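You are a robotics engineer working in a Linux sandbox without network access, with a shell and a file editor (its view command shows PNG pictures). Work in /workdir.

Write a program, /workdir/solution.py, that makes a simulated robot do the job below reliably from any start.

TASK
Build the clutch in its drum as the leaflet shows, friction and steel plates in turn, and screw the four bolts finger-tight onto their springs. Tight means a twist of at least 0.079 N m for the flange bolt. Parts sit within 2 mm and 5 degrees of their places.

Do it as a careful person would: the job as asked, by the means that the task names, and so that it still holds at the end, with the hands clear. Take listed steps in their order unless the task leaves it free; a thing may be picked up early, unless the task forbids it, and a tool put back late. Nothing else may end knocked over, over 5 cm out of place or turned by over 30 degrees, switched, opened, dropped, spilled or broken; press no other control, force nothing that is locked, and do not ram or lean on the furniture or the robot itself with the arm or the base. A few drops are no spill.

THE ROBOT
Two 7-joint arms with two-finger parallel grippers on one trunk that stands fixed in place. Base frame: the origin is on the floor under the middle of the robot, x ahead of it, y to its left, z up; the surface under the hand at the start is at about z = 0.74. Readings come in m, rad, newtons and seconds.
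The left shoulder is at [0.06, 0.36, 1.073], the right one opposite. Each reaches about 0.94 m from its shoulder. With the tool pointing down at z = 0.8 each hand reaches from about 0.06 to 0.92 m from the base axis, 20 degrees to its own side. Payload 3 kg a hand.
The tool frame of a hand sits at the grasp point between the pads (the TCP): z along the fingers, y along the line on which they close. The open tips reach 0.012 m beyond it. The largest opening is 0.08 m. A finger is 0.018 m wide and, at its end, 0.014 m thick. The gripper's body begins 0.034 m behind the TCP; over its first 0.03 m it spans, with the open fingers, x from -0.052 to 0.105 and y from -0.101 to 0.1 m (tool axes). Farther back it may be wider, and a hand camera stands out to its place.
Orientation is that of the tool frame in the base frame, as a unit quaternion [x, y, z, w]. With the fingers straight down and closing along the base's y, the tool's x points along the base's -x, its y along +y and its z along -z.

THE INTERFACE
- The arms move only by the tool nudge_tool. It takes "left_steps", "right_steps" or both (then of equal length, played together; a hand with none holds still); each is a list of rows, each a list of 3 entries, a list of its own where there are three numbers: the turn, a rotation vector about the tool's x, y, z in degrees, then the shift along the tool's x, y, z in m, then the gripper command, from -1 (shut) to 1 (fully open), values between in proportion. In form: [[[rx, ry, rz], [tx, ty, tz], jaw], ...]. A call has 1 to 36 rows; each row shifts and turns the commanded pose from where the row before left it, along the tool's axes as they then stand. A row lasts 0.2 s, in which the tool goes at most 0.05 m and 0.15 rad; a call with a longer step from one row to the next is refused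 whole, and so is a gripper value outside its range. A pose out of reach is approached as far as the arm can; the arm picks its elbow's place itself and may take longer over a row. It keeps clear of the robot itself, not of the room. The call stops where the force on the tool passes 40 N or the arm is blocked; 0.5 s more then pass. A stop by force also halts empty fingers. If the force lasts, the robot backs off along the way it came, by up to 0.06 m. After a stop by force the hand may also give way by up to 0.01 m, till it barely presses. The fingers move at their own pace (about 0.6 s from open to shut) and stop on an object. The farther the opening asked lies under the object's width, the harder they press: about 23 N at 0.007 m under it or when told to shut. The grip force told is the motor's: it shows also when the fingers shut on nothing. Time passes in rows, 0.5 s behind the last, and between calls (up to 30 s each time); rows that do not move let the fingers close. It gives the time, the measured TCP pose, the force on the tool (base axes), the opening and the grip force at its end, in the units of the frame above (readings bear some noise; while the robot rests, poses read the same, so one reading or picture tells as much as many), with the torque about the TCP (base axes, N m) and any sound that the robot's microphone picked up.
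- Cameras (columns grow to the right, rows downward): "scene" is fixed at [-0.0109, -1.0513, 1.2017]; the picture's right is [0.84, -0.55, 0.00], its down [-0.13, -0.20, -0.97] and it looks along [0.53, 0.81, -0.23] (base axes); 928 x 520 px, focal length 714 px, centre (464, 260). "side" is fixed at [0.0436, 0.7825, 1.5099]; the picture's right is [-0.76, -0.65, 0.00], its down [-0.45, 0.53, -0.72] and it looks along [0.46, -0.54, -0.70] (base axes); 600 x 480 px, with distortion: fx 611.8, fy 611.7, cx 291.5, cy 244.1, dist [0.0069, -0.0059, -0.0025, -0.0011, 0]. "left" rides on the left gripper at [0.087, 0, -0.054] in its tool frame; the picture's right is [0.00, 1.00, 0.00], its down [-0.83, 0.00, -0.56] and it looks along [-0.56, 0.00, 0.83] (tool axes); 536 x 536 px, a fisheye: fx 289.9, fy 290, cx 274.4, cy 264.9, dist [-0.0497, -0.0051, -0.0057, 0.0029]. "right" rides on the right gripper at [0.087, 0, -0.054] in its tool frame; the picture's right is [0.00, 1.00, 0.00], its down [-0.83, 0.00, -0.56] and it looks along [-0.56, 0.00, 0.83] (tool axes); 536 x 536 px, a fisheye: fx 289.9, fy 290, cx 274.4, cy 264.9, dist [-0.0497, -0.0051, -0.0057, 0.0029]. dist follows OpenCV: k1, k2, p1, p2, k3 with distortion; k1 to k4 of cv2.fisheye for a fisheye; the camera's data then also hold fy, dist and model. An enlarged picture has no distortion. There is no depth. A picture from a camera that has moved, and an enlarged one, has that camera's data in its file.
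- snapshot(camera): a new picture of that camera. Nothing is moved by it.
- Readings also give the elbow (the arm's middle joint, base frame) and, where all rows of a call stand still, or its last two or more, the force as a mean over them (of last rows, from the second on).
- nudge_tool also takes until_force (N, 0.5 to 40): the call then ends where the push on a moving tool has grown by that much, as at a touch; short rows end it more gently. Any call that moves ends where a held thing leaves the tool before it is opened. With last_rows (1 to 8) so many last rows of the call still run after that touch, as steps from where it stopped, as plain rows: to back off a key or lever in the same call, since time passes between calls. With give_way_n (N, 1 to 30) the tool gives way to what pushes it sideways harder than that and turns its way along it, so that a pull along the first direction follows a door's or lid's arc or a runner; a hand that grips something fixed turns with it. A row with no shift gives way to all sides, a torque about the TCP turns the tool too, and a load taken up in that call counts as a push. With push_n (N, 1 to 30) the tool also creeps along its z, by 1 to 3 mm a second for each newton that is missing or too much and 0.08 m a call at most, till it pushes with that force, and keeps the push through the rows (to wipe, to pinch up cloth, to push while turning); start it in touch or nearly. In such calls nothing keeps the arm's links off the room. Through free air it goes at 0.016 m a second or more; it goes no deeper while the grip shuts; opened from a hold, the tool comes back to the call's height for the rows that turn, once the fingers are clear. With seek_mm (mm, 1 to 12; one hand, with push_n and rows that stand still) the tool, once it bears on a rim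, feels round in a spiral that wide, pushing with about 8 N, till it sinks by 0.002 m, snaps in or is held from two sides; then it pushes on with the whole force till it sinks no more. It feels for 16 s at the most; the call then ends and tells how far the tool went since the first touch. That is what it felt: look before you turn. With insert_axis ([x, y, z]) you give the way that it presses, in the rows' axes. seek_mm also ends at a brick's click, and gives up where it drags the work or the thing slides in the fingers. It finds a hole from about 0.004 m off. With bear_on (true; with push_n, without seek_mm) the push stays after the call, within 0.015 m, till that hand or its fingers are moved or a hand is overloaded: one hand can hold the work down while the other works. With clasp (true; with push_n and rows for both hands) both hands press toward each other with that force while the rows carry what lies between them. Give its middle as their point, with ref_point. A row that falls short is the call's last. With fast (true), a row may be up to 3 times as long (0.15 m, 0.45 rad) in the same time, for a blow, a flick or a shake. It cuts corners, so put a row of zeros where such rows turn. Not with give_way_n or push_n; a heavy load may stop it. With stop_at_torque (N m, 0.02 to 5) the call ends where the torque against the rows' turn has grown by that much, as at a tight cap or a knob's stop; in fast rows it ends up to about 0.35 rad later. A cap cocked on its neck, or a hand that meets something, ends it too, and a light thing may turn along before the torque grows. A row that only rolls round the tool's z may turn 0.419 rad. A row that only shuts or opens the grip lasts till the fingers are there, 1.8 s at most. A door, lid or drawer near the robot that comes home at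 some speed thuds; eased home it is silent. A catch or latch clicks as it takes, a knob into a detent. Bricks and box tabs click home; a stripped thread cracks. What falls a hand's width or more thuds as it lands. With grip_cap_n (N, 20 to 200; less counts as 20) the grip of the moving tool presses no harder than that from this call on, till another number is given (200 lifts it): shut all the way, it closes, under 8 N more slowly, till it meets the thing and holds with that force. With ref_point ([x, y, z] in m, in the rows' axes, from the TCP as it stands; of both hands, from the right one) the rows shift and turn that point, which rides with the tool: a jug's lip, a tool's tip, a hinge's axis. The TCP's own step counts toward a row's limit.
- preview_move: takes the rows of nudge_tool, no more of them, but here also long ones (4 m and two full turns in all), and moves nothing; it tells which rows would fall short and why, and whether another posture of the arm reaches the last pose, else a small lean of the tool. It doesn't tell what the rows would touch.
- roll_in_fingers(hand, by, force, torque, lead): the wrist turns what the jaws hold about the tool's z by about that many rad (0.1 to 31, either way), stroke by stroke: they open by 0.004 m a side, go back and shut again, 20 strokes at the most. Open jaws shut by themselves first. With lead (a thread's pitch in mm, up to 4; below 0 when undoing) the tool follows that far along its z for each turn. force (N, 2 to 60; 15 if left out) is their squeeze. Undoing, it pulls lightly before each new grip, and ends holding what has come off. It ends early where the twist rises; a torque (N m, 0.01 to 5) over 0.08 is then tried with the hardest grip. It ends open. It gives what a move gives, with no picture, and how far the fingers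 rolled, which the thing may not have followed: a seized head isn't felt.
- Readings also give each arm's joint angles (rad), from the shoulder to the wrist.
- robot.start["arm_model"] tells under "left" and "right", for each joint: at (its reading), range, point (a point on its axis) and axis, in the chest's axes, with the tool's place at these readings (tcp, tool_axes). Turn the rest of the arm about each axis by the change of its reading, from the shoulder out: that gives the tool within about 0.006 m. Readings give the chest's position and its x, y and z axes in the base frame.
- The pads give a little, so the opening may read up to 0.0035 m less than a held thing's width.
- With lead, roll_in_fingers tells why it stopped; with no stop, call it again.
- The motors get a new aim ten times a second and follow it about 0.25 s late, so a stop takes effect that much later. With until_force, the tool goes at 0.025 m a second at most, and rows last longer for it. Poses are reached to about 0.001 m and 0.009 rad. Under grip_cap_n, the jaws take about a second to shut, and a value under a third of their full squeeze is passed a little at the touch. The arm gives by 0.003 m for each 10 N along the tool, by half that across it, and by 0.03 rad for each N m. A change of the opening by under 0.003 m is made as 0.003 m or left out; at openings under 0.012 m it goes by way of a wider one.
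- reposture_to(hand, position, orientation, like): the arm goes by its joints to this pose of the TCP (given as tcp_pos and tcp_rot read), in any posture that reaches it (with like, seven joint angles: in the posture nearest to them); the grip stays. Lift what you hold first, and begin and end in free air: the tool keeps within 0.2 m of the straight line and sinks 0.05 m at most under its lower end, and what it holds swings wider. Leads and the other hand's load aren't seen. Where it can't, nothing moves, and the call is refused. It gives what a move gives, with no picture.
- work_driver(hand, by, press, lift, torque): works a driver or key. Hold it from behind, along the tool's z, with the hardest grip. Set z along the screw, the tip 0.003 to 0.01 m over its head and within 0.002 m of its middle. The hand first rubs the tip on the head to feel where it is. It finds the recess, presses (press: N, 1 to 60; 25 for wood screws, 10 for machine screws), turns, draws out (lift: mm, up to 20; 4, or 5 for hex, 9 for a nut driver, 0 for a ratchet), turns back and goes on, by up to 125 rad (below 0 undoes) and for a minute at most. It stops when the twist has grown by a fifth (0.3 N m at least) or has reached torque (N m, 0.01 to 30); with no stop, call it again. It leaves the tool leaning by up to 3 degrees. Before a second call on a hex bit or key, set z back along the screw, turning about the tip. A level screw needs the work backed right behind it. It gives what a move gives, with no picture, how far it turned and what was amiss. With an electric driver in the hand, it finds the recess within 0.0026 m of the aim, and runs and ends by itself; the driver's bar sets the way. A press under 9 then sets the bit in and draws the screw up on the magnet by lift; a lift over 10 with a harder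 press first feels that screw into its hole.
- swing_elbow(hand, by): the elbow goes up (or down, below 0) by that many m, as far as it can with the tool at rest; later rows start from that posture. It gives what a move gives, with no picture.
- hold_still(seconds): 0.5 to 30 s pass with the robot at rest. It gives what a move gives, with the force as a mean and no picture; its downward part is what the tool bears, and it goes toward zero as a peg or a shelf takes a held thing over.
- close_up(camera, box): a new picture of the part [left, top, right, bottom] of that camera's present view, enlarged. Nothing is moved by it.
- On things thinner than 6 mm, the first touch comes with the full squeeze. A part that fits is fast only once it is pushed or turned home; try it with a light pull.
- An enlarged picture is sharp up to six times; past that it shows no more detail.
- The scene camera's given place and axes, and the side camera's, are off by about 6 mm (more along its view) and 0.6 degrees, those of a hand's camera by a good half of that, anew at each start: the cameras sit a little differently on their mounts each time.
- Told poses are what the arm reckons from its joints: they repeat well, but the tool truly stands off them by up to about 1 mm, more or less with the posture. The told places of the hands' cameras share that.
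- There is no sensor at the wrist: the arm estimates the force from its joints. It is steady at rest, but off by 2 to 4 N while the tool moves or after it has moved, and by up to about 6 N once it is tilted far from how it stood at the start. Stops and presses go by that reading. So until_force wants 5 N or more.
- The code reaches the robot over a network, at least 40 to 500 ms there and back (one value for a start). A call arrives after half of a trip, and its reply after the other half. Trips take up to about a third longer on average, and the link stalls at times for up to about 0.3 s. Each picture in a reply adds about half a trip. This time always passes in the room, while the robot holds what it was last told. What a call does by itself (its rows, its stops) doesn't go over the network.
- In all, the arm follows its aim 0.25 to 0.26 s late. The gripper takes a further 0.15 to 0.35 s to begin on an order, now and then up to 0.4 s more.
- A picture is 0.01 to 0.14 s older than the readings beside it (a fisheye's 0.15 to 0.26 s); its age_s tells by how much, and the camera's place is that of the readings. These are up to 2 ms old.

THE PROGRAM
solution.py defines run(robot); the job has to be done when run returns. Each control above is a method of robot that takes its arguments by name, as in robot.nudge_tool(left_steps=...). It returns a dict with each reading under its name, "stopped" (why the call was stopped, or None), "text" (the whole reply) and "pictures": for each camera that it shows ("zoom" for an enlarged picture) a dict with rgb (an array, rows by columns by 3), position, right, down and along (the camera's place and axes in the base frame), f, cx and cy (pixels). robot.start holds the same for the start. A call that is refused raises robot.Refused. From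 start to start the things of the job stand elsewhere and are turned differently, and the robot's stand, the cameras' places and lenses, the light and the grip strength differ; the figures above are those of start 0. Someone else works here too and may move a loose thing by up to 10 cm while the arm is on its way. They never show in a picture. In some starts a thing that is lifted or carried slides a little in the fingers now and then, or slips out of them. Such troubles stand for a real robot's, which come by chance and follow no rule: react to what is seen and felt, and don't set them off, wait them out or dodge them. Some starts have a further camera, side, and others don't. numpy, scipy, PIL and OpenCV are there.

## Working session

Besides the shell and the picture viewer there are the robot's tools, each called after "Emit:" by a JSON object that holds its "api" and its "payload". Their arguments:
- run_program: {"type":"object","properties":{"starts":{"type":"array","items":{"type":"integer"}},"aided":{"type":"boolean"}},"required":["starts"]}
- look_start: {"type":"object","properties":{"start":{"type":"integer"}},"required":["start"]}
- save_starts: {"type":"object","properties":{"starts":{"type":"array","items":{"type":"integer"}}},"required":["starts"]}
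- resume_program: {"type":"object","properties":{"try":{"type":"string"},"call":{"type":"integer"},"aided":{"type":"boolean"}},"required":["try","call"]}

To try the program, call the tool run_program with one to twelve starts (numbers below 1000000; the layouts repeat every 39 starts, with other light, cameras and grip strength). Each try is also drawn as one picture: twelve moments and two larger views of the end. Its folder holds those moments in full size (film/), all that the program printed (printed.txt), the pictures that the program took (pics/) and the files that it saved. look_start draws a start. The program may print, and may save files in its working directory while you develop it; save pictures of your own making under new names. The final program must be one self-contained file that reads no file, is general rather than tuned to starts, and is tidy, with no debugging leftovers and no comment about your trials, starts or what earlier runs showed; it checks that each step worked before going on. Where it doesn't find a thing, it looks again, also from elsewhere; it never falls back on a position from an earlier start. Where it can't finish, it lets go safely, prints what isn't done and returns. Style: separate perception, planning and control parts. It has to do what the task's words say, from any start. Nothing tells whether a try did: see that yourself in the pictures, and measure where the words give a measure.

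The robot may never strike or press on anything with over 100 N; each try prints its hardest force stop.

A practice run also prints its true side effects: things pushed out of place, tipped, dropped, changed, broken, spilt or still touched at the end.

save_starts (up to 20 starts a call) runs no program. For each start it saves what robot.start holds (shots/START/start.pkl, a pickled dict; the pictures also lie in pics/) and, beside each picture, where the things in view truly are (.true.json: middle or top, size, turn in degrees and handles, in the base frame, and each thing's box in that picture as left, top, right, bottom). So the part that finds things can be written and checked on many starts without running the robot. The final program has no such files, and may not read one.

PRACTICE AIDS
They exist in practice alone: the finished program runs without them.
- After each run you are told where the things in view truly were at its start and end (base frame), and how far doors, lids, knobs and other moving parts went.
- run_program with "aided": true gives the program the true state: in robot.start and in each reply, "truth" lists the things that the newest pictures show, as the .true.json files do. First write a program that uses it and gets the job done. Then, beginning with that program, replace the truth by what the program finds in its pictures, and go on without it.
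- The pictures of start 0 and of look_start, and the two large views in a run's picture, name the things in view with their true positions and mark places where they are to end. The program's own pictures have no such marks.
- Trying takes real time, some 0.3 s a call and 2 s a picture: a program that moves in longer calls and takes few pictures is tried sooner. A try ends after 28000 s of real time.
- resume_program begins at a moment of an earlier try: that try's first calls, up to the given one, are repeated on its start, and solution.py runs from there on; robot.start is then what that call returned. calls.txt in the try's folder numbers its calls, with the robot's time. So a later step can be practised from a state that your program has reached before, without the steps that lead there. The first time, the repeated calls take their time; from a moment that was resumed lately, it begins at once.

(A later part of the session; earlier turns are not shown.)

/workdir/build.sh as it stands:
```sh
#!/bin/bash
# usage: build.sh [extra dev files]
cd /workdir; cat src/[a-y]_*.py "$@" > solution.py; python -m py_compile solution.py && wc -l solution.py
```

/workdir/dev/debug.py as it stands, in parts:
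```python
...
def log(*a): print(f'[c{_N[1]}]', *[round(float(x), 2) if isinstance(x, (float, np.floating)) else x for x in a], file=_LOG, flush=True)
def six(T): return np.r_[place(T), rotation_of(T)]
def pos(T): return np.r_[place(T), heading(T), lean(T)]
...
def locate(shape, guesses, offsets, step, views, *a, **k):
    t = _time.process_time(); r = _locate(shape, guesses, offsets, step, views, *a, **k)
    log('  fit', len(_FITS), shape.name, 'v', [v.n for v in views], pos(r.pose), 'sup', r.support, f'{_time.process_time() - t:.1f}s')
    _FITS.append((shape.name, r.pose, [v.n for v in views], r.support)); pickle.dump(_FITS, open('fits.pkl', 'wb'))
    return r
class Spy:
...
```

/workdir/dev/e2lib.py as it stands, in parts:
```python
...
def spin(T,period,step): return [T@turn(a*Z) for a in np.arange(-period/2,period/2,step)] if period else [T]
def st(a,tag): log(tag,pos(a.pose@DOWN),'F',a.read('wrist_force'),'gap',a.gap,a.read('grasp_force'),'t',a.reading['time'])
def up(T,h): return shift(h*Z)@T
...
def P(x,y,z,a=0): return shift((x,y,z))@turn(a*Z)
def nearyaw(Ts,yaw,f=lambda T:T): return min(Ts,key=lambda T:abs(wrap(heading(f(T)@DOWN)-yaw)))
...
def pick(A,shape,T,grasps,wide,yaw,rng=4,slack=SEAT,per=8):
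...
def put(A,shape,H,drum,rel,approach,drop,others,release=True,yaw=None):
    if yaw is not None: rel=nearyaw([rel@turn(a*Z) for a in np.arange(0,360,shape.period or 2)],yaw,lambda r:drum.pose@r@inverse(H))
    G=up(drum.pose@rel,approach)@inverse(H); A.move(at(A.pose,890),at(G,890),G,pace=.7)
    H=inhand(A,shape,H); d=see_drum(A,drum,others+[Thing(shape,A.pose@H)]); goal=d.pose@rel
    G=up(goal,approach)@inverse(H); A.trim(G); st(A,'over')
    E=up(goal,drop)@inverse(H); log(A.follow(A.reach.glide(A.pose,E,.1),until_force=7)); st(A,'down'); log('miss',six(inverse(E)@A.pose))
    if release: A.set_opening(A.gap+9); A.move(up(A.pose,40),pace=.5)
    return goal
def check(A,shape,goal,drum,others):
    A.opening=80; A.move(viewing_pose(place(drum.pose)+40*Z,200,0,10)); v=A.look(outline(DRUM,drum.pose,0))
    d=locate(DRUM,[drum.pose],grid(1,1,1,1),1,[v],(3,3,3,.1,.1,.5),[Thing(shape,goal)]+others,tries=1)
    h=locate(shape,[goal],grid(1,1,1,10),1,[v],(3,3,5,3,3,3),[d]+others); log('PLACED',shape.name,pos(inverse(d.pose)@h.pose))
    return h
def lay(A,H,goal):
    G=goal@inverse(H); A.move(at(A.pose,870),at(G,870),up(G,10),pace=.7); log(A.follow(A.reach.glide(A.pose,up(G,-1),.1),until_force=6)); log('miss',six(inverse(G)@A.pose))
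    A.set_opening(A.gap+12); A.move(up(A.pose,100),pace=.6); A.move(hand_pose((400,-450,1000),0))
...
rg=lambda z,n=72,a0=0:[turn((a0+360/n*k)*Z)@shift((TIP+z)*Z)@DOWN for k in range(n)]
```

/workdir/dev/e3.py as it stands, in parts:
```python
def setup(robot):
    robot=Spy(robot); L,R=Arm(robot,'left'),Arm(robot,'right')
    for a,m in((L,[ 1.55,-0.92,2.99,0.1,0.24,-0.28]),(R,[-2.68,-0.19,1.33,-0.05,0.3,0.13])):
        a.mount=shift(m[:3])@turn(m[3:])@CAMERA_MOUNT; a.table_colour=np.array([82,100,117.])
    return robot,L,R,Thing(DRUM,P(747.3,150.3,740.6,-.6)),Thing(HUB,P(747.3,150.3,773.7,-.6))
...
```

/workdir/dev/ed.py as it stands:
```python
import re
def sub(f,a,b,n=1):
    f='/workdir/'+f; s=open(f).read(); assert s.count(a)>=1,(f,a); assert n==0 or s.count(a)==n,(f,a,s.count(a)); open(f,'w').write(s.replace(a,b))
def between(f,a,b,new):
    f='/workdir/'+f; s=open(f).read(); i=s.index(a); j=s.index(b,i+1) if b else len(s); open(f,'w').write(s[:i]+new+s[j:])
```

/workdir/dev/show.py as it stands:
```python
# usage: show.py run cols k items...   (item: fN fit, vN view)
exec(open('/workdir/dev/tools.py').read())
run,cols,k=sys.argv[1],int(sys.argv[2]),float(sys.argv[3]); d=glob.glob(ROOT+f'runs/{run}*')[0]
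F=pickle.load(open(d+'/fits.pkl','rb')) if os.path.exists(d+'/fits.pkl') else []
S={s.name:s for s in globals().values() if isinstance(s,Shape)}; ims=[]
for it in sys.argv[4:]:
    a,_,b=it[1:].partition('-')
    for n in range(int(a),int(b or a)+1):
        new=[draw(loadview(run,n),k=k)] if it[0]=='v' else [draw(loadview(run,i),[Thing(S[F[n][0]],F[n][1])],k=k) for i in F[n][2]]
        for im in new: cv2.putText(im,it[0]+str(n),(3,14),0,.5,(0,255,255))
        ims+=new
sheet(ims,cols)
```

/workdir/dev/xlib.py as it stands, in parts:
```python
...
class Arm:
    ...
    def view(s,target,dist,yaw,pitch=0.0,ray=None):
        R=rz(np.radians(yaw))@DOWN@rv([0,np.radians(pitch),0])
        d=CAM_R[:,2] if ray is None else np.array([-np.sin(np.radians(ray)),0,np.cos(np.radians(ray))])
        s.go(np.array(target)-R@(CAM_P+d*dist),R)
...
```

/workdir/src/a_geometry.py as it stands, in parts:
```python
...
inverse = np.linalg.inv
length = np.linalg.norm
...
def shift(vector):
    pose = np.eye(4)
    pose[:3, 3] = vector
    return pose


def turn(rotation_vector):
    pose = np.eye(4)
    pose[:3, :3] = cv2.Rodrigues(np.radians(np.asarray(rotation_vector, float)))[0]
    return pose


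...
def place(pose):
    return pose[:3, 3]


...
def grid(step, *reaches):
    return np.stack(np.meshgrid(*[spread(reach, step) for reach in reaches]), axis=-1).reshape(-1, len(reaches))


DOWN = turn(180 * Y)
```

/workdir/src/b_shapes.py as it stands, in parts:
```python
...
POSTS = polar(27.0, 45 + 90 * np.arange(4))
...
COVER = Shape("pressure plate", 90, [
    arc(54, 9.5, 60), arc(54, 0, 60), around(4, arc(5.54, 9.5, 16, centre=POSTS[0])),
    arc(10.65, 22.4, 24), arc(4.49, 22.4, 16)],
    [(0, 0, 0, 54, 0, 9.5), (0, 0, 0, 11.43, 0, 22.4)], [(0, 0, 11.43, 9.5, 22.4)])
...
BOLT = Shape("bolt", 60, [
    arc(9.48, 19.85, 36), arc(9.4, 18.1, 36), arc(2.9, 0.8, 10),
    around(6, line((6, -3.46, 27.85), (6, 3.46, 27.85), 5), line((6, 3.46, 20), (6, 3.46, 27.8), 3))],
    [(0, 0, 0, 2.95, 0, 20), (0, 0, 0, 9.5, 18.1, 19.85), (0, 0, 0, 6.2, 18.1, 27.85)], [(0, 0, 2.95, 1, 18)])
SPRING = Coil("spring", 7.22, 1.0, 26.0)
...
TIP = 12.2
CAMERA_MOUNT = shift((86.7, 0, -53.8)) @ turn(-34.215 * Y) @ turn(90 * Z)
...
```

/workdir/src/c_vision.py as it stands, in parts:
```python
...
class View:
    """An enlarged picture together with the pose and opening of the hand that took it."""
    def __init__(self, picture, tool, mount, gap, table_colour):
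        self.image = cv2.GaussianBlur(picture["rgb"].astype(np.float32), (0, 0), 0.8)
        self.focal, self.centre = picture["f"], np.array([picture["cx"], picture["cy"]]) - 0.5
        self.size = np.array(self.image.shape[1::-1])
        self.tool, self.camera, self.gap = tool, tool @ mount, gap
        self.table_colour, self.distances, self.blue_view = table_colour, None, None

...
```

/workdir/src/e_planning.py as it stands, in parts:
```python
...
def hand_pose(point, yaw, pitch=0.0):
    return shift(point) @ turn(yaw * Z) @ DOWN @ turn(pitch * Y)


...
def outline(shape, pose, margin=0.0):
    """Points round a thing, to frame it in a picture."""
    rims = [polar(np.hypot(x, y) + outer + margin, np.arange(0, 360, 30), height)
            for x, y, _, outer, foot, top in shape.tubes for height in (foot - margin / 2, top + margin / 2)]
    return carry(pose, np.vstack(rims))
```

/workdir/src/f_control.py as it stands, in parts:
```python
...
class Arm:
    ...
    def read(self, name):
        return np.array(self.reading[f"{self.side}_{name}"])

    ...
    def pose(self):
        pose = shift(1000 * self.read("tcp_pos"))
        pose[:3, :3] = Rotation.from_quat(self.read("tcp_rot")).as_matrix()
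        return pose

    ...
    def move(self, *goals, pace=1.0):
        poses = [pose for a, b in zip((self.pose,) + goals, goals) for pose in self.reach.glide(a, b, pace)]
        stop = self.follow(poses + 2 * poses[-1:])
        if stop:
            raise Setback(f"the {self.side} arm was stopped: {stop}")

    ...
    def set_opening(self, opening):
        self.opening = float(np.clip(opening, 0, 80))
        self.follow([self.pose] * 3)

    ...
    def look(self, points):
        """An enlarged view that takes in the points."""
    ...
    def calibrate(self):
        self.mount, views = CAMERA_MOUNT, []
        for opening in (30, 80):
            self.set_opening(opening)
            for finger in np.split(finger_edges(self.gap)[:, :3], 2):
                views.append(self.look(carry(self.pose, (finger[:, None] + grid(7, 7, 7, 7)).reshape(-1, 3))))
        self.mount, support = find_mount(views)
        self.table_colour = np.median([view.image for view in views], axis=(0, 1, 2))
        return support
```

View /tmp/a.png

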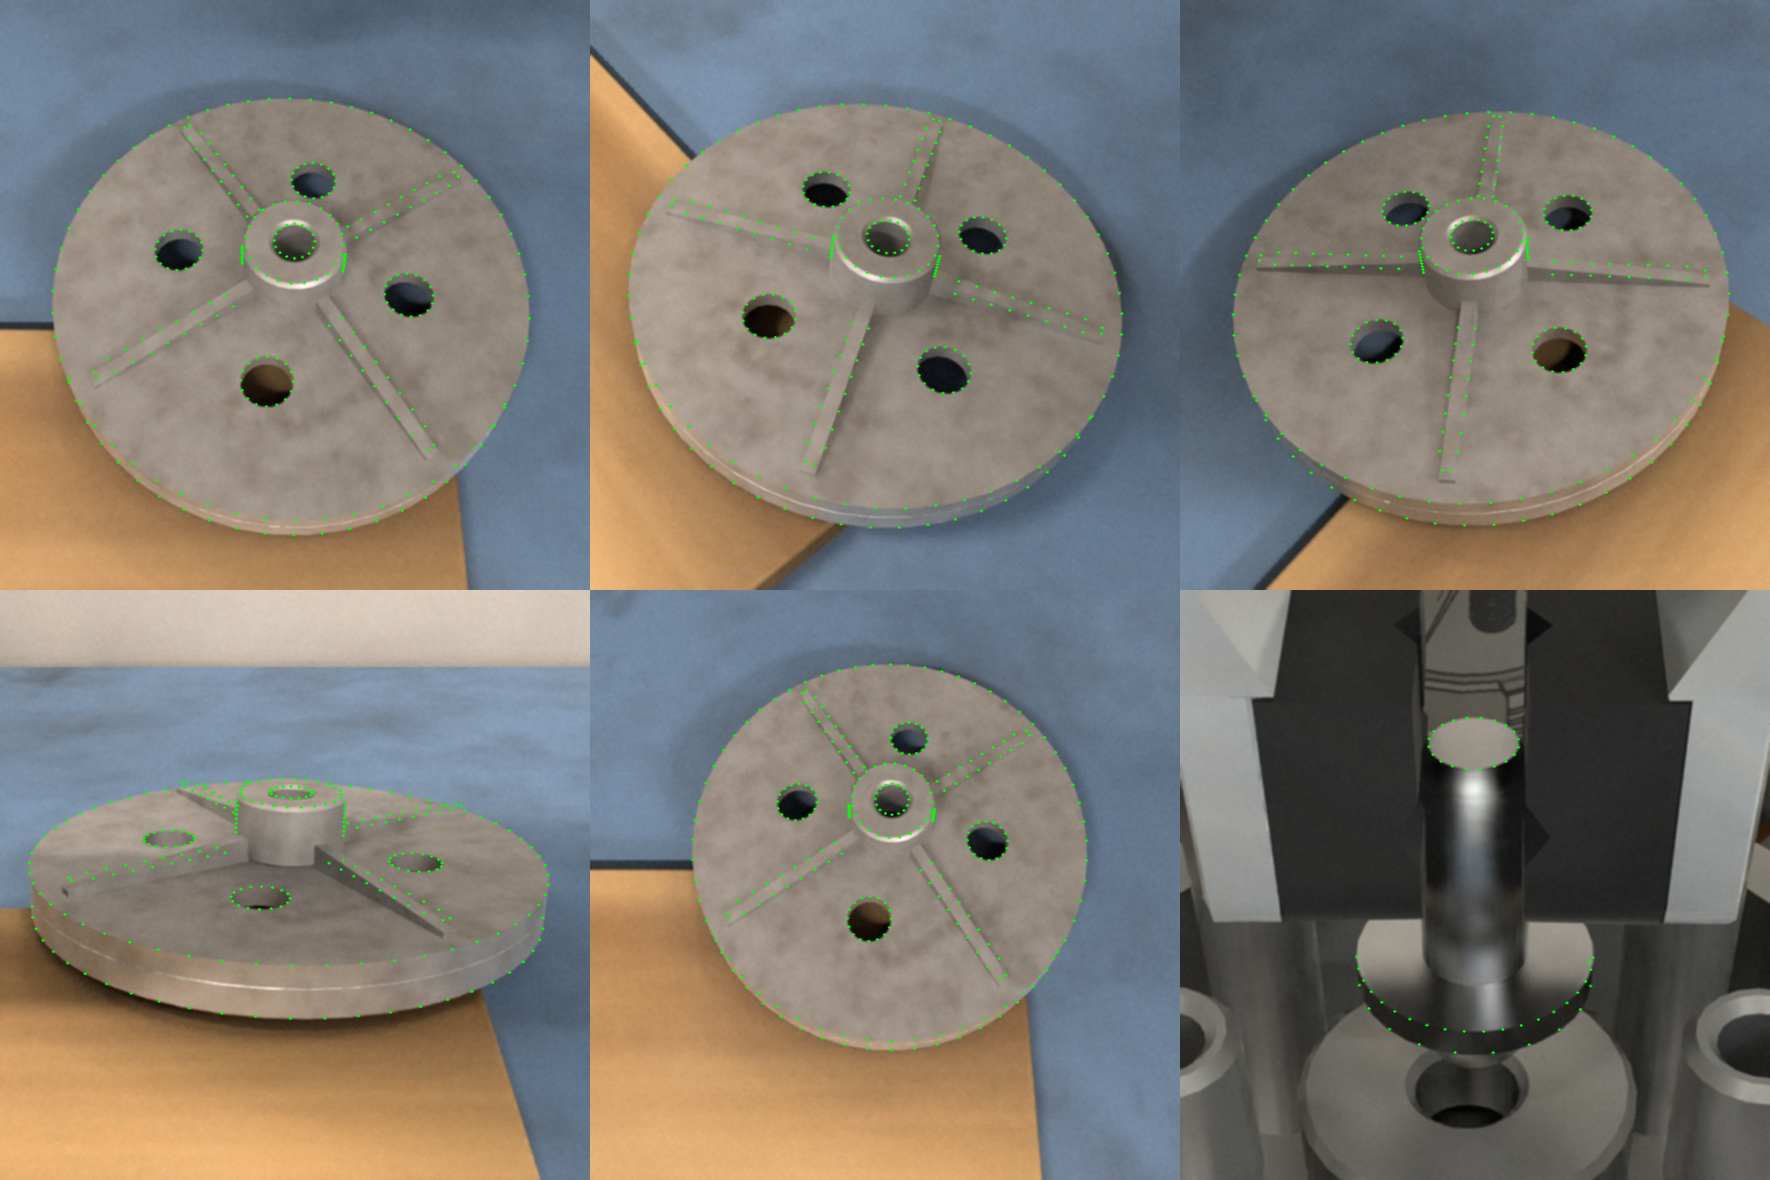

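```bash
cd /workdir && sed -n '1,5p' dev/e3.py >> dev/e2lib.py && cat > dev/e4.py <<'E'
def pg(low,pitch,n=72,a0=0):
    p=np.radians(pitch); h=low+(TIP-7)*np.cos(p)+9*abs(np.sin(p))
    return [turn((a0+360/n*k)*Z)@shift(h*Z)@DOWN@turn(pitch*Y)@shift(-7*Z) for k in range(n)]
def run(robot):
    robot,L,R,drum,hub=setup(robot)
    T=shift((841.49,-259.76,746.66))@turn((8.75,2.48,123.21))
    H=pick(R,COVER,T,pg(10.5,-22,4),40,20,slack=FREE); T=nearyaw([P(380,-40,740,a) for a in range(0,360,90)],90,lambda T:T@inverse(H)); lay(R,H,T)
    H=pick(L,COVER,T,rg(10.5,4),40,0)
    cover=check(L,COVER,put(L,COVER,H,drum,shift(52.3*Z),31,0,[hub],yaw=0),drum,[hub])
    for T,k in((P(693,206,748),0),(P(425,83,740),3),(P(459,87,740),1),(P(678,32,740),2)):
        H=pick(L,SPRING,T,rg(16.5),28,-45 if k==0 else 0,per=8)
        check(L,SPRING,put(L,SPRING,H,drum,shift(POSTS[k]+62*Z),24,1,[hub,cover],yaw=(45,-45)[k%2]),drum,[hub,cover])
    log('BOLTS')
    for T,k in((P(497,-69,740,-32),3),(P(477,-164,740,9),1)):
        H=pick(L,BOLT,T,rg(20.7,6,30),26,0,per=12)
        goal=put(L,BOLT,H,drum,shift(POSTS[k]+80.2*Z),11,-4,[hub,cover],yaw=-45,release=False)
        L.look(outline(BOLT,goal,15))
        for i in range(8):
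            L.reading=robot.roll_in_fingers(hand='left',by=31,force=15,torque=.12,lead=1.0); st(L,'rolled')
            if i==0: log(L.reading['text'])
            v=L.look(outline(BOLT,up(goal,-8),15)); b=locate(BOLT,spin(goal,60,10),grid(1,1,1,12)-(0,0,10),1,[v],(1,1,5,1,1,30)); log('bolt',pos(inverse(goal)@b.pose))
            if 'twist' in str([x for k,x in L.reading.items() if k!='text']): break
        L.set_opening(26); L.move(up(L.pose,50))
    log('END')
E
./build.sh dev/debug.py dev/e2lib.py dev/e4.py
```

```text
733 solution.py
```

Emit:
{"api": "resume_program", "payload": {"try": "011_start0", "call": 249}}

```text
start 0: the program ran to its end; ended at 1106 s after 172 calls; force stops 0; side effects: none; picture: runs/012_start0/film.png
truly, at the start (base frame, m): splined hub middle [0.581, 0.235, 0.763], turned -86.0 degrees; brown friction plate middle [0.547, 0.416, 0.758], turned -97.0 degrees; steel plate middle [0.606, -0.085, 0.758], turned -85.0 degrees; brown friction plate middle [0.566, 0.562, 0.758], turned -83.0 degrees; steel plate middle [0.606, -0.225, 0.758], turned -75.0 degrees; brown friction plate middle [0.697, 0.396, 0.758], turned -69.0 degrees; steel plate middle [0.758, -0.085, 0.758], turned -65.0 degrees; brown friction plate middle [0.716, 0.543, 0.758], turned -55.0 degrees; webbed pressure plate middle [0.843, -0.26, 0.758], turned -146.0 degrees; lifter pin middle [0.503, -0.114, 0.753], turned 84.0 degrees; blue spring middle [0.693, 0.206, 0.761], turned 157.0 degrees; blue spring middle [0.425, 0.083, 0.753], turned 82.0 degrees; blue spring middle [0.678, 0.032, 0.753], turned -164.0 degrees; blue spring middle [0.459, 0.087, 0.753], turned -3.0 degrees; flange bolt middle [0.774, 0.044, 0.754],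 turned 100.0 degrees; flange bolt middle [0.721, 0.073, 0.762], turned 90.0 degrees
truly, at the end (base frame, m): splined hub middle [0.747, 0.15, 0.797], turned -91.0 degrees; brown friction plate middle [0.747, 0.15, 0.779], turned 0.0 degrees; brown friction plate middle [0.747, 0.15, 0.784], turned 0.0 degrees; steel plate middle [0.747, 0.149, 0.786], turned -1.0 degrees; brown friction plate middle [0.747, 0.15, 0.788], turned 0.0 degrees; steel plate middle [0.39, -0.046, 0.741], turned -60.0 degrees; brown friction plate middle [0.747, 0.15, 0.791], turned 45.0 degrees; webbed pressure plate middle [0.746, 0.149, 0.806], turned -91.0 degrees; lifter pin middle [0.747, 0.15, 0.804], turned 82.0 degrees; blue spring middle [0.766, 0.169, 0.818], turned -108.0 degrees; blue spring middle [0.767, 0.147, 0.818], turned 13.0 degrees; blue spring middle [0.727, 0.131, 0.818], turned -120.0 degrees; blue spring middle [0.728, 0.169, 0.817], turned -42.0 degrees; flange bolt middle [0.774, 0.044, 0.754], turned 100.0 degrees; flange bolt middle [0.721, 0.073, 0.762], turned 90.0 degrees; flange bolt middle [0.84, 0.087, 0.751], turned -7.0 degrees
```

```bash
cd /workdir && grep -v "None$\|over\|drum\|  ! nudge\|  fit" runs/012_start0/log.txt | cut -c1-420 | head -90
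```

```text
[c9] miss [-1.13 -0.26 -1.71  0.19  0.09 -0.1 ]
[c10] shut [ 843.7  -262.7   774.4    32.32   17.53] F [1.6 2.2 5.3] gap 22.7 23.0 t 590.3
[c12] inhand [-1.52 -1.13 -0.01 -0.07 -0.13 -0.69]
[c14] stopped in row 4 (right hand): the force on the tool changed by as much as was asked; the commanded pose now lies on the row's line, as far along as the tool got
[c14] miss [-1.2  -0.14 -1.47  0.08 -0.09  0.31]
[c24] stopped in row 5 (left hand): the force on the tool changed by as much as was asked; the commanded pose now lies on the row's line, as far along as the tool got
[c24] miss [-0.57  0.19 -3.51 -0.31 -0.33  0.21]
[c25] shut [381.6  -40.2  769.4   -1.03   0.41] F [-0.6 -0.8  3.3] gap 22.7 23.1 t 633.0
[c27] inhand [-0.5  -0.17 -0.22 -0.14  0.01  0.16]
[c29] inhand [-0.03  0.02 -0.    0.03  0.08  0.05]
[c34] stopped in row 6 (left hand): the force on the tool changed by as much as was asked; the commanded pose now lies on the row's line, as far along as the tool got
[c34] down [748.2  149.8  842.3   -0.34   0.41] F [ 0.  -1.  -1.2] gap 22.7 23.4 t 655.0
[c34] miss [ -0.4   -0.27 -22.01  -0.03   0.18  -0.14]
[c38] PLACED pressure plate [ -0.03  -0.17  54.19 179.72   0.05]
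[c42] miss [-0.41  0.27 -1.22 -0.06  0.23  0.03]
[c43] shut [694.3  207.1  778.9  -45.03   0.11] F [ 0.  -0.1  3.7] gap 16.0 23.0 t 671.3
[c45] inhand [-4.18  0.71  3.83  0.8   2.61  0.01]
[c47] inhand [ 1.85  0.15 -2.03 -0.13 -0.21  0.  ]
[c52] down [766.   167.4  836.3   44.41   2.22] F [ 0.7 -1.9  1.8] gap 16.0 23.1 t 694.5
[c52] miss [-0.53 -0.33 -0.2   0.26 -0.1  -0.11]
[c56] PLACED spring [19.76 19.04 61.54 89.99  0.09]
[c60] miss [-0.16  0.25 -0.12  0.2  -0.07 -0.16]
[c61] shut [424.4   82.4  771.6    1.49   0.32] F [ 1.4 -1.   0.2] gap 15.8 23.4 t 712.7
[c63] inhand [-3.3  -0.27  3.17 -1.38  4.04  0.05]
[c65] inhand [-1.74  1.17  2.85  2.56 -2.82 -0.12]
[c70] stopped in row 6 (left hand): the force on the tool changed by as much as was asked; the commanded pose now lies on the row's line, as far along as the tool got
[c70] down [762.5  134.2  852.4  -44.45   1.87] F [-0.5 -0.6  1. ] gap 15.7 23.0 t 733.8
[c70] miss [ -0.17   0.22 -13.51   0.04  -0.24  -0.07]
[c74] PLACED spring [ 19.13 -18.21  56.66 -44.02   0.75]
[c79] miss [ 0.14  0.03 -0.15  0.   -0.   -0.03]
[c80] shut [458.8   86.5  770.8    1.03   0.16] F [ 0.1 -0.3  1.4] gap 15.7 23.2 t 755.0
[c82] inhand [-1.69 -0.4   2.29 -1.   -0.12  0.03]
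[c84] inhand [ 0.47  0.29  1.03  0.81 -3.78  0.03]
[c88] stopped in row 5 (left hand): the force on the tool changed by as much as was asked; the commanded pose now lies on the row's line, as far along as the tool got
[c88] down [727.9  170.   852.1  -45.54   4.26] F [ 1.1 -1.2  0.7] gap 15.7 22.9 t 772.1
[c88] miss [  0.9   -0.3  -15.67  -0.13   0.32  -0.1 ]
[c92] PLACED spring [-20.46  19.72  55.   -50.12   1.45]
[c99] miss [-0.32  0.   -1.68 -0.13 -0.2   0.04]
[c100] shut [678.6   32.7  772.4   -1.26   0.36] F [-1.3 -0.5  5. ] gap 16.0 23.5 t 799.0
[c102] inhand [-2.51 -0.23  3.48 -1.27  0.7   0.01]
[c104] inhand [ 2.92 -0.26 -1.32 -0.62 -3.7  -0.02]
[c109] down [729.2  131.6  837.3   45.54   3.1 ] F [-0.2 -2.2  2.3] gap 16.0 23.1 t 820.0
[c109] miss [-0.05 -0.43 -0.56 -0.19 -0.06 -0.16]
[c113] PLACED spring [-18.94 -19.67  63.29  46.01   1.36]
[c113] BOLTS
[c117] miss [ 0.08  0.2   0.17 -0.4   0.01  0.06]
[c118] shut [497.4  -68.9  774.1   -3.44   0.36] F [ 0.6 -0.9  1.3] gap 11.2 22.8 t 838.3
[c120] inhand [-0.3   0.7   0.65  2.6  -0.92  0.23]
[c122] inhand [ 0.14  0.03 -0.1   0.14  0.09  0.03]
[c127] stopped in row 5 (left hand): the force on the tool changed by as much as was asked; the commanded pose now lies on the row's line, as far along as the tool got
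[c127] down [767.   130.1  859.4  -30.63   3.21] F [ 0.9 -0.9  0.5] gap 11.2 23.4 t 859.1
[c127] miss [-0.48  0.61 -8.32  0.16 -0.08  0.18]
[c129]   ! roll_in_fingers {'hand': 'left', 'by': 31, 'force': 15, 'torque': 0.12, 'lead': 1.0} {'stopped': 'the grip shut on nothing', 'time': 879.1, 'left_mean force': [0.25, -1.17, 1.14], 'right_mean force': [-0.22, -0.14, 1.28], 'fingers rolled': 3.316, 'strokes': 2}
[c129] rolled [767.6  131.   857.2  -40.5    3.33] F [ 0.2 -1.1  1. ] gap 0.0 15.2 t 879.1
[c129] time: 879.1
left_tcp_pos: [0.7676, 0.131, 0.8572]
left_tcp_rot: [0.346, 0.938, 0.029, -0.002]
left_wrist_force: [0.2, -1.1, 1.0]
left_mean force: [0.25, -1.17, 1.14]
left_torque: [0.12, -0.2, 0.08]
left_finger_gap: 0.0
left_grasp_force: 15.2
left_joint angles: [0.407, 0.867, -0.113, 1.312, 0.035, 0.969, -0.396]
left_elbow: [0.3339, 0.252, 1.2149]
right_tcp_pos: [0.399, -0.4501, 1.0009]
right_tcp_rot: [0.002, 1.0, -0.002, -0.001]
right_wrist_force: [-0.3, -0.2, 1.3]
right_mean force: [-0.22, -0.14, 1.28]
right_torque: [0.11, 0.02, -0.06]
right_finger_gap: 0.0346
right_grasp_force: 0.0
right_joint angles: [-2.51, 0.796, 2.244, 2.735, -0.686, 1.087, 0.279]
right_elbow: [-0.055, -0.5241, 1.3308]
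chest position: [-0.0, -0.0001, 1.073]
chest axes: [[1.0, 0.0, 0.0], [0.0, 1.0, 0.0], [0.0, 0.0, 1.0]]
fingers rolled: 3.316
strokes: 2
stopped: the grip shut on nothing
[c130] bolt [ -0.24   1.24 -16.98   9.49   0.46]
[c131]   ! roll_in_fingers {'hand': 'left', 'by': 31, 'force': 15, 'torque': 0.12, 'lead': 1.0} {'stopped': 'the jaws are shut, and hold nothing', 'time': 881.9, 'left_mean force': [0.23, -1.19, 1.11], 'right_mean force': [-0.2, -0.14, 1.29], 'fingers rolled': 0.0, 'strokes': 0}
[c131] rolled [767.6  131.   857.2  -40.5    3.33] F [ 0.3 -1.2  1.2] gap 0.0 15.1 t 881.9
[c132] bolt [ -0.13   1.6  -14.56  21.56   0.06]
[c133]   ! roll_in_fingers {'hand': 'left', 'by': 31, 'force': 15, 'torque': 0.12, 'lead': 1.0} {'stopped': 'the jaws are shut, and hold nothing', 'time': 884.9, 'left_mean force': [0.22, -1.16, 1.11], 'right_mean force': [-0.2, -0.15, 1.32], 'fingers rolled': 0.0, 'strokes': 0}
[c133] rolled [767.6  131.   857.2  -40.5    3.33] F [ 0.2 -1.1  1.1] gap 0.0 15.5 t 884.9
[c134] bolt [ -1.03   0.34 -13.79  -7.73   0.38]
[c135]   ! roll_in_fingers {'hand': 'left', 'by': 31, 'force': 15, 'torque': 0.12, 'lead': 1.0} {'stopped': 'the jaws are shut, and hold nothing', 'time': 887.8, 'left_mean force': [0.22, -1.15, 1.11], 'right_mean force': [-0.2, -0.12, 1.3], 'fingers rolled': 0.0, 'strokes': 0}
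[c135] rolled [767.6  131.   857.2  -40.5    3.33] F [ 0.3 -1.2  1.2] gap 0.0 15.5 t 887.8
[c136] bolt [ -0.1    1.31 -17.24 -19.46   0.51]
[c137]   ! roll_in_fingers {'hand': 'left', 'by': 31, 'force': 15, 'torque': 0.12, 'lead': 1.0} {'stopped': 'the jaws are shut, and hold nothing', 'time': 890.7, 'left_mean force': [0.21, -1.14, 1.12], 'right_mean force': [-0.2, -0.09, 1.31], 'fingers rolled': 0.0, 'strokes': 0}
[c137] rolled [767.6  131.   857.2  -40.5    3.33] F [ 0.2 -1.   1.2] gap 0.0 15.2 t 890.7
```

```bash
cd /workdir && grep "  fit" runs/012_start0/log.txt | grep -v drum | awk '{printf "%s:%s:%s ", $3,$4,$(NF-1)}'; python dev/show.py 012 4 0.85 f9-10 f15-16 f21-22 f33-34
```

```text
0:pressure:0.84 1:pressure:0.76 2:pressure:0.8 3:pressure:0.71 4:pressure:0.62 7:pressure:0.75 8:spring:0.72 9:spring:0.55 10:spring:0.65 13:spring:0.79 14:spring:0.84 15:spring:0.54 16:spring:0.5 19:spring:0.14 20:spring:0.82 21:spring:0.69 22:spring:0.46 25:spring:0.39 26:spring:0.8 27:spring:0.57 28:spring:0.51 31:spring:0.84 32:bolt:0.82 33:bolt:0.93 34:bolt:0.9 36:bolt:0.13 37:bolt:0.14 38:bolt:0.17 39:bolt:0.15 40:bolt:0.13 41:bolt:0.15 42:bolt:0.16 43:bolt:0.16 44:bolt:0.86 45:bolt:0.9 46:bolt:0.91 48:bolt:0.77 49:bolt:0.72 50:bolt:0.74 
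```

View /tmp/a.png

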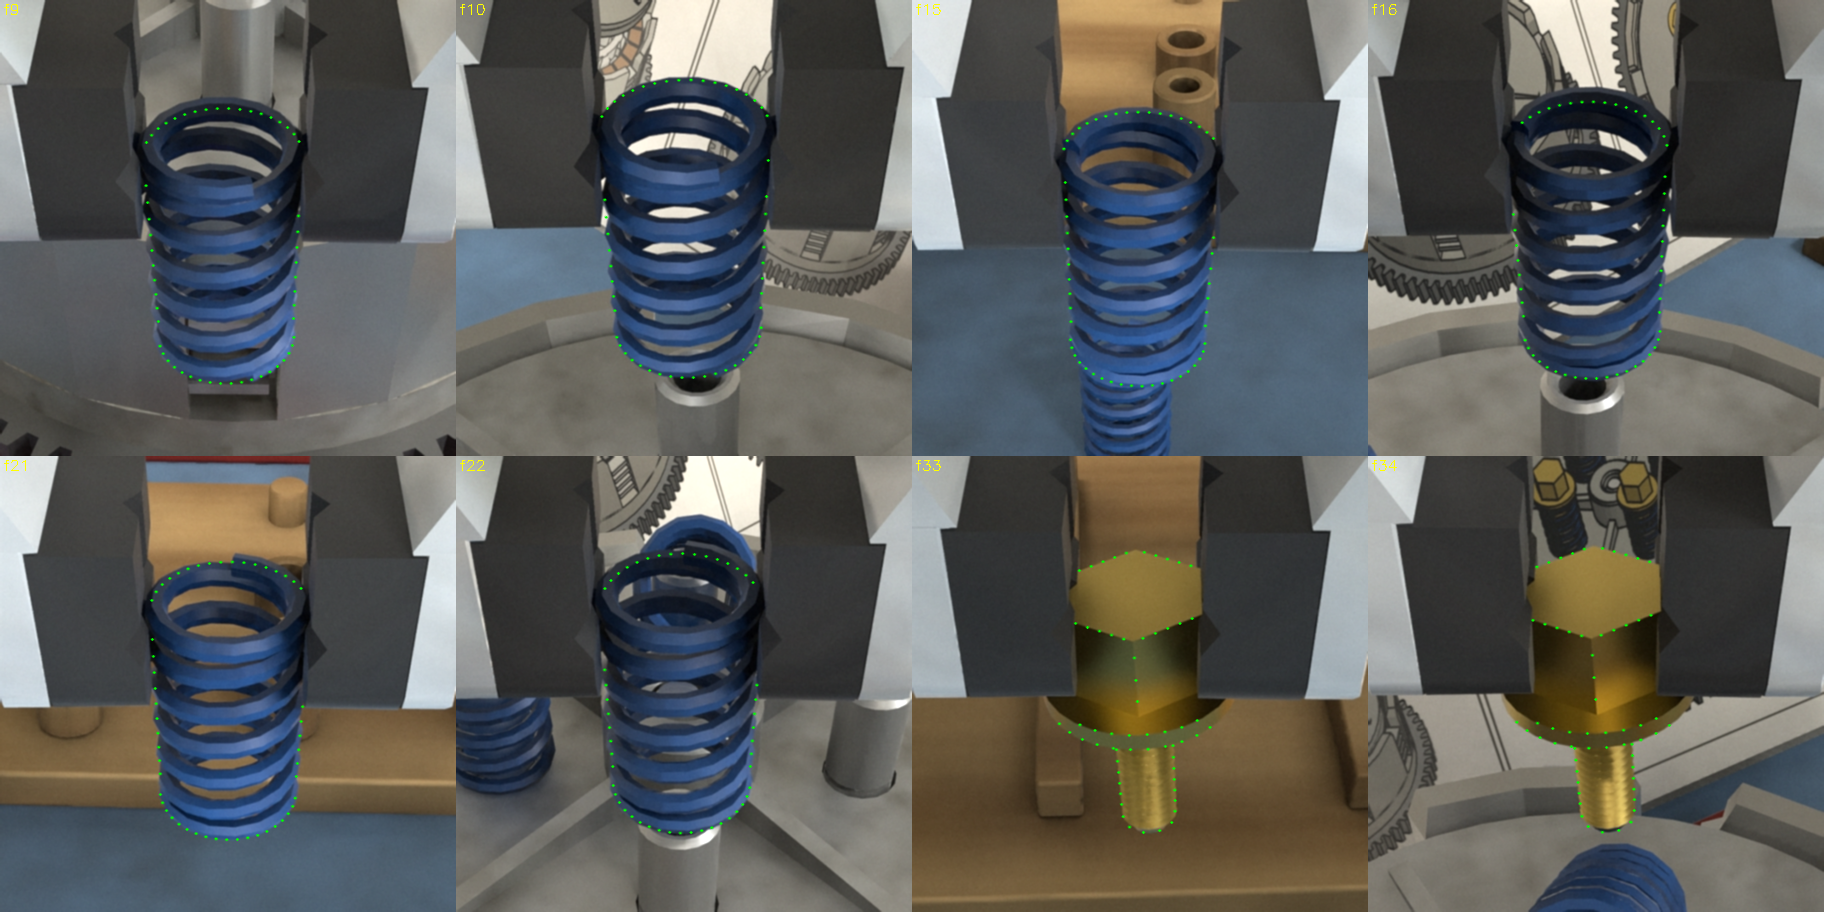

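```bash
cd /workdir && grep -v "None$\|over\|drum\|  ! nudge\|  fit" runs/012_start0/log.txt | grep "^\[c1[5-9]" | sed "s/'left_mean force.*right_mean force[^]]*]//; s/{'hand[^}]*}//" | cut -c1-330; python dev/show.py 012 4 0.85 f7 f13 f48 f50
```

```text
[c153] miss [-0.03  0.19  0.3  -0.13 -0.16 -0.23]
[c154] shut [ 477.7  -164.1   773.5   -19.81    0.36] F [ 0.2 -0.7  0.8] gap 11.3 22.8 t 924.3
[c156] inhand [-0.35  0.36  0.84  0.94 -0.76 -0.33]
[c158] inhand [ 0.85  0.05 -0.6   0.09 -4.49  0.1 ]
[c163] down [729.2  168.6  851.5  -30.52   5.48] F [ 0.1 -0.3  2.9] gap 11.3 23.1 t 946.1
[c163] miss [ 0.08 -0.14 -1.12  0.28  0.25 -0.06]
[c165]   ! roll_in_fingers  {'stopped': None, 'time': 1007.6, , 'fingers rolled': 19.024, 'strokes': 7}
[c165] rolled [728.8  167.9  849.6  139.25   5.07] F [ 0.7  0.1 -0.3] gap 19.1 0.0 t 1007.6
[c165] time: 1007.6
[c166] bolt [ -0.76  -0.57  -6.45 -10.     0.28]
[c167]   ! roll_in_fingers  {'stopped': None, 'time': 1077.6, , 'fingers rolled': 19.024, 'strokes': 7}
[c167] rolled [728.2  167.8  846.3  129.18   4.56] F [-0.4 -0.6  1. ] gap 19.1 0.0 t 1077.6
[c168] bolt [ -1.    -0.78  -9.57 -19.34   0.27]
[c169]   ! roll_in_fingers  {'stopped': 'the twist at the wrist rose to the torque asked for', 'time': 1101.8, , 'fingers rolled': 0.646, 'strokes': 2}
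[c169] rolled [729.4  168.2  845.9  -35.93   4.59] F [-0.2 -0.8  0.7] gap 19.4 0.1 t 1101.8
[c170] bolt [-0.18 -0.18 -9.04 -3.82  0.18]
[c172] END
```

View /tmp/a.png

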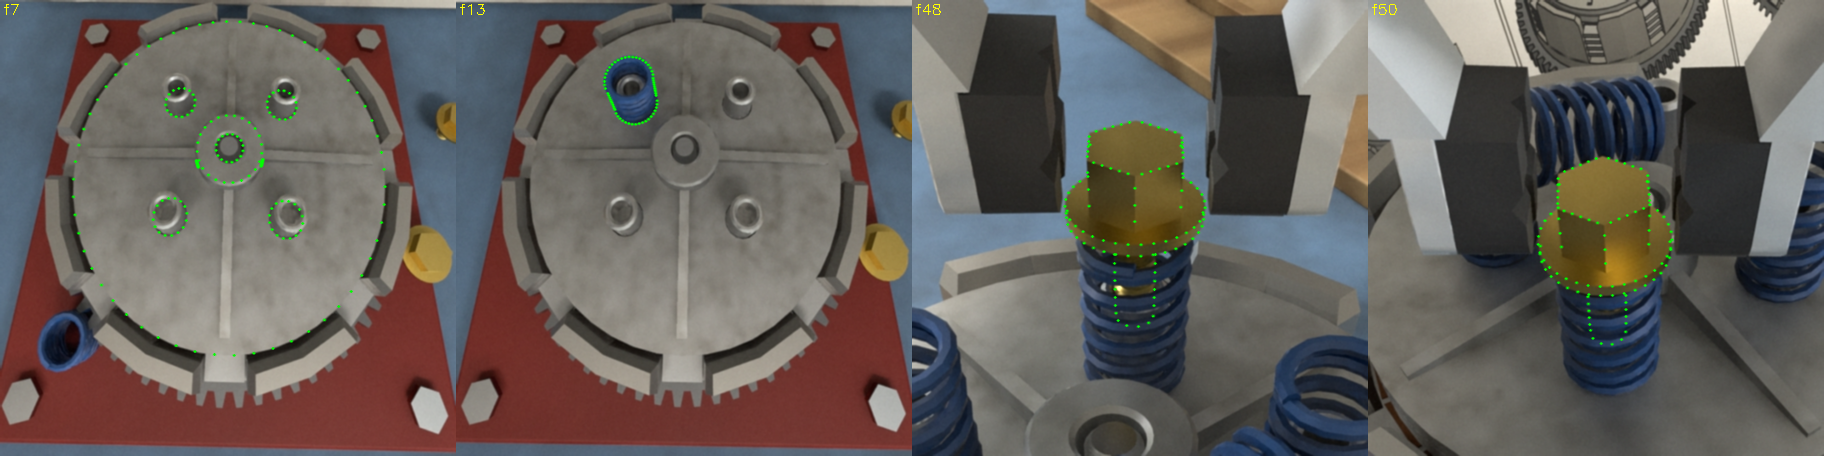

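```bash
cd /workdir && cat >> src/c_vision.py <<'E'


def overhead(tiles, low, high, level, scale=2.2):
    """Joins views from one place into a view straight down on the rectangle from corner low to corner high."""
    eye = place(tiles[0].camera)
    camera = shift(eye) @ DOWN @ turn(-90 * Z)
    size = tuple(int(side) for side in scale * np.subtract(high, low)[::-1])
    focal, centre = scale * (eye[2] - level), scale * (high - eye[:2])[::-1]
    rays = inverse([[focal, 0, centre[0] - 0.5], [0, focal, centre[1] - 0.5], [0, 0, 1]])
    total = 0
    for tile in tiles:
        lens = np.array([[tile.focal, 0, tile.centre[0]], [0, tile.focal, tile.centre[1]], [0, 0, 1]])
        weight = np.outer(np.hanning(tile.size[1]), np.hanning(tile.size[0])).astype(np.float32)[..., None] ** 2
        total += cv2.warpPerspective(np.dstack([tile.rgb * weight, weight]),
                                     lens @ tile.camera[:3, :3].T @ camera[:3, :3] @ rays, size,
                                     flags=cv2.INTER_LINEAR | cv2.WARP_INVERSE_MAP)
    picture = {"rgb": total[..., :3] / (total[..., 3:] + 1e-20), "f": focal, "cx": centre[0], "cy": centre[1]}
    return View(picture, tiles[0].tool, inverse(tiles[0].tool) @ camera, tiles[0].gap, tiles[0].table_colour)


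def commonest_colour(view):
    pixels = view.image[::4, ::4].reshape(-1, 3)
    pixels = pixels[pixels.min(1) > 20]
    ratios = np.log(pixels[:, ::2] / pixels[:, 1:2])
    counts, *bounds = np.histogram2d(*ratios.T, bins=100, range=[(-1, 1)] * 2)
    peak = np.unravel_index(cv2.GaussianBlur(counts, (0, 0), 2).argmax(), counts.shape)
    return np.median(pixels[length(ratios - [b[i] + 0.01 for b, i in zip(bounds, peak)], axis=1) < 0.06], axis=0)
E
python - <<'E'
exec(open('/workdir/dev/ed.py').read())
sub('src/c_vision.py','''        self.image = cv2.GaussianBlur(picture["rgb"].astype''','''        self.rgb = picture["rgb"]
        self.image = cv2.GaussianBlur(self.rgb.astype''')
sub('src/f_control.py','''        self.table_colour = np.median([view.image for view in views], axis=(0, 1, 2))
''','')
E
cat > dev/e5.py <<'E'
def run(robot):
    robot=Spy(robot); L,R=Arm(robot,'left'),Arm(robot,'right')
    def station(a,y):
        a.move(hand_pose((707,y,1086),0)); log(a.side,pos(a.pose@DOWN),a.read('joint angles'))
        for x in(400,625,850):
            for dy in(-125,125): a.look(grid(1,1,1,0)*(118,130,0)+(x,y+dy,740))
    def cal(a): log('cal',a.calibrate(),six(a.mount@inverse(CAMERA_MOUNT)),a.read('joint angles'))
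    L.move(hand_pose((707,520,1086),0)); cal(L); station(L,520)
    R.move(hand_pose((707,-220,1086),0)); cal(R); station(R,-220)
    R.move(hand_pose((620,-560,1050),0)); cal(R)
    station(L,150); cal(L)
E
./build.sh dev/debug.py dev/e5.py
```

```text
700 solution.py
```

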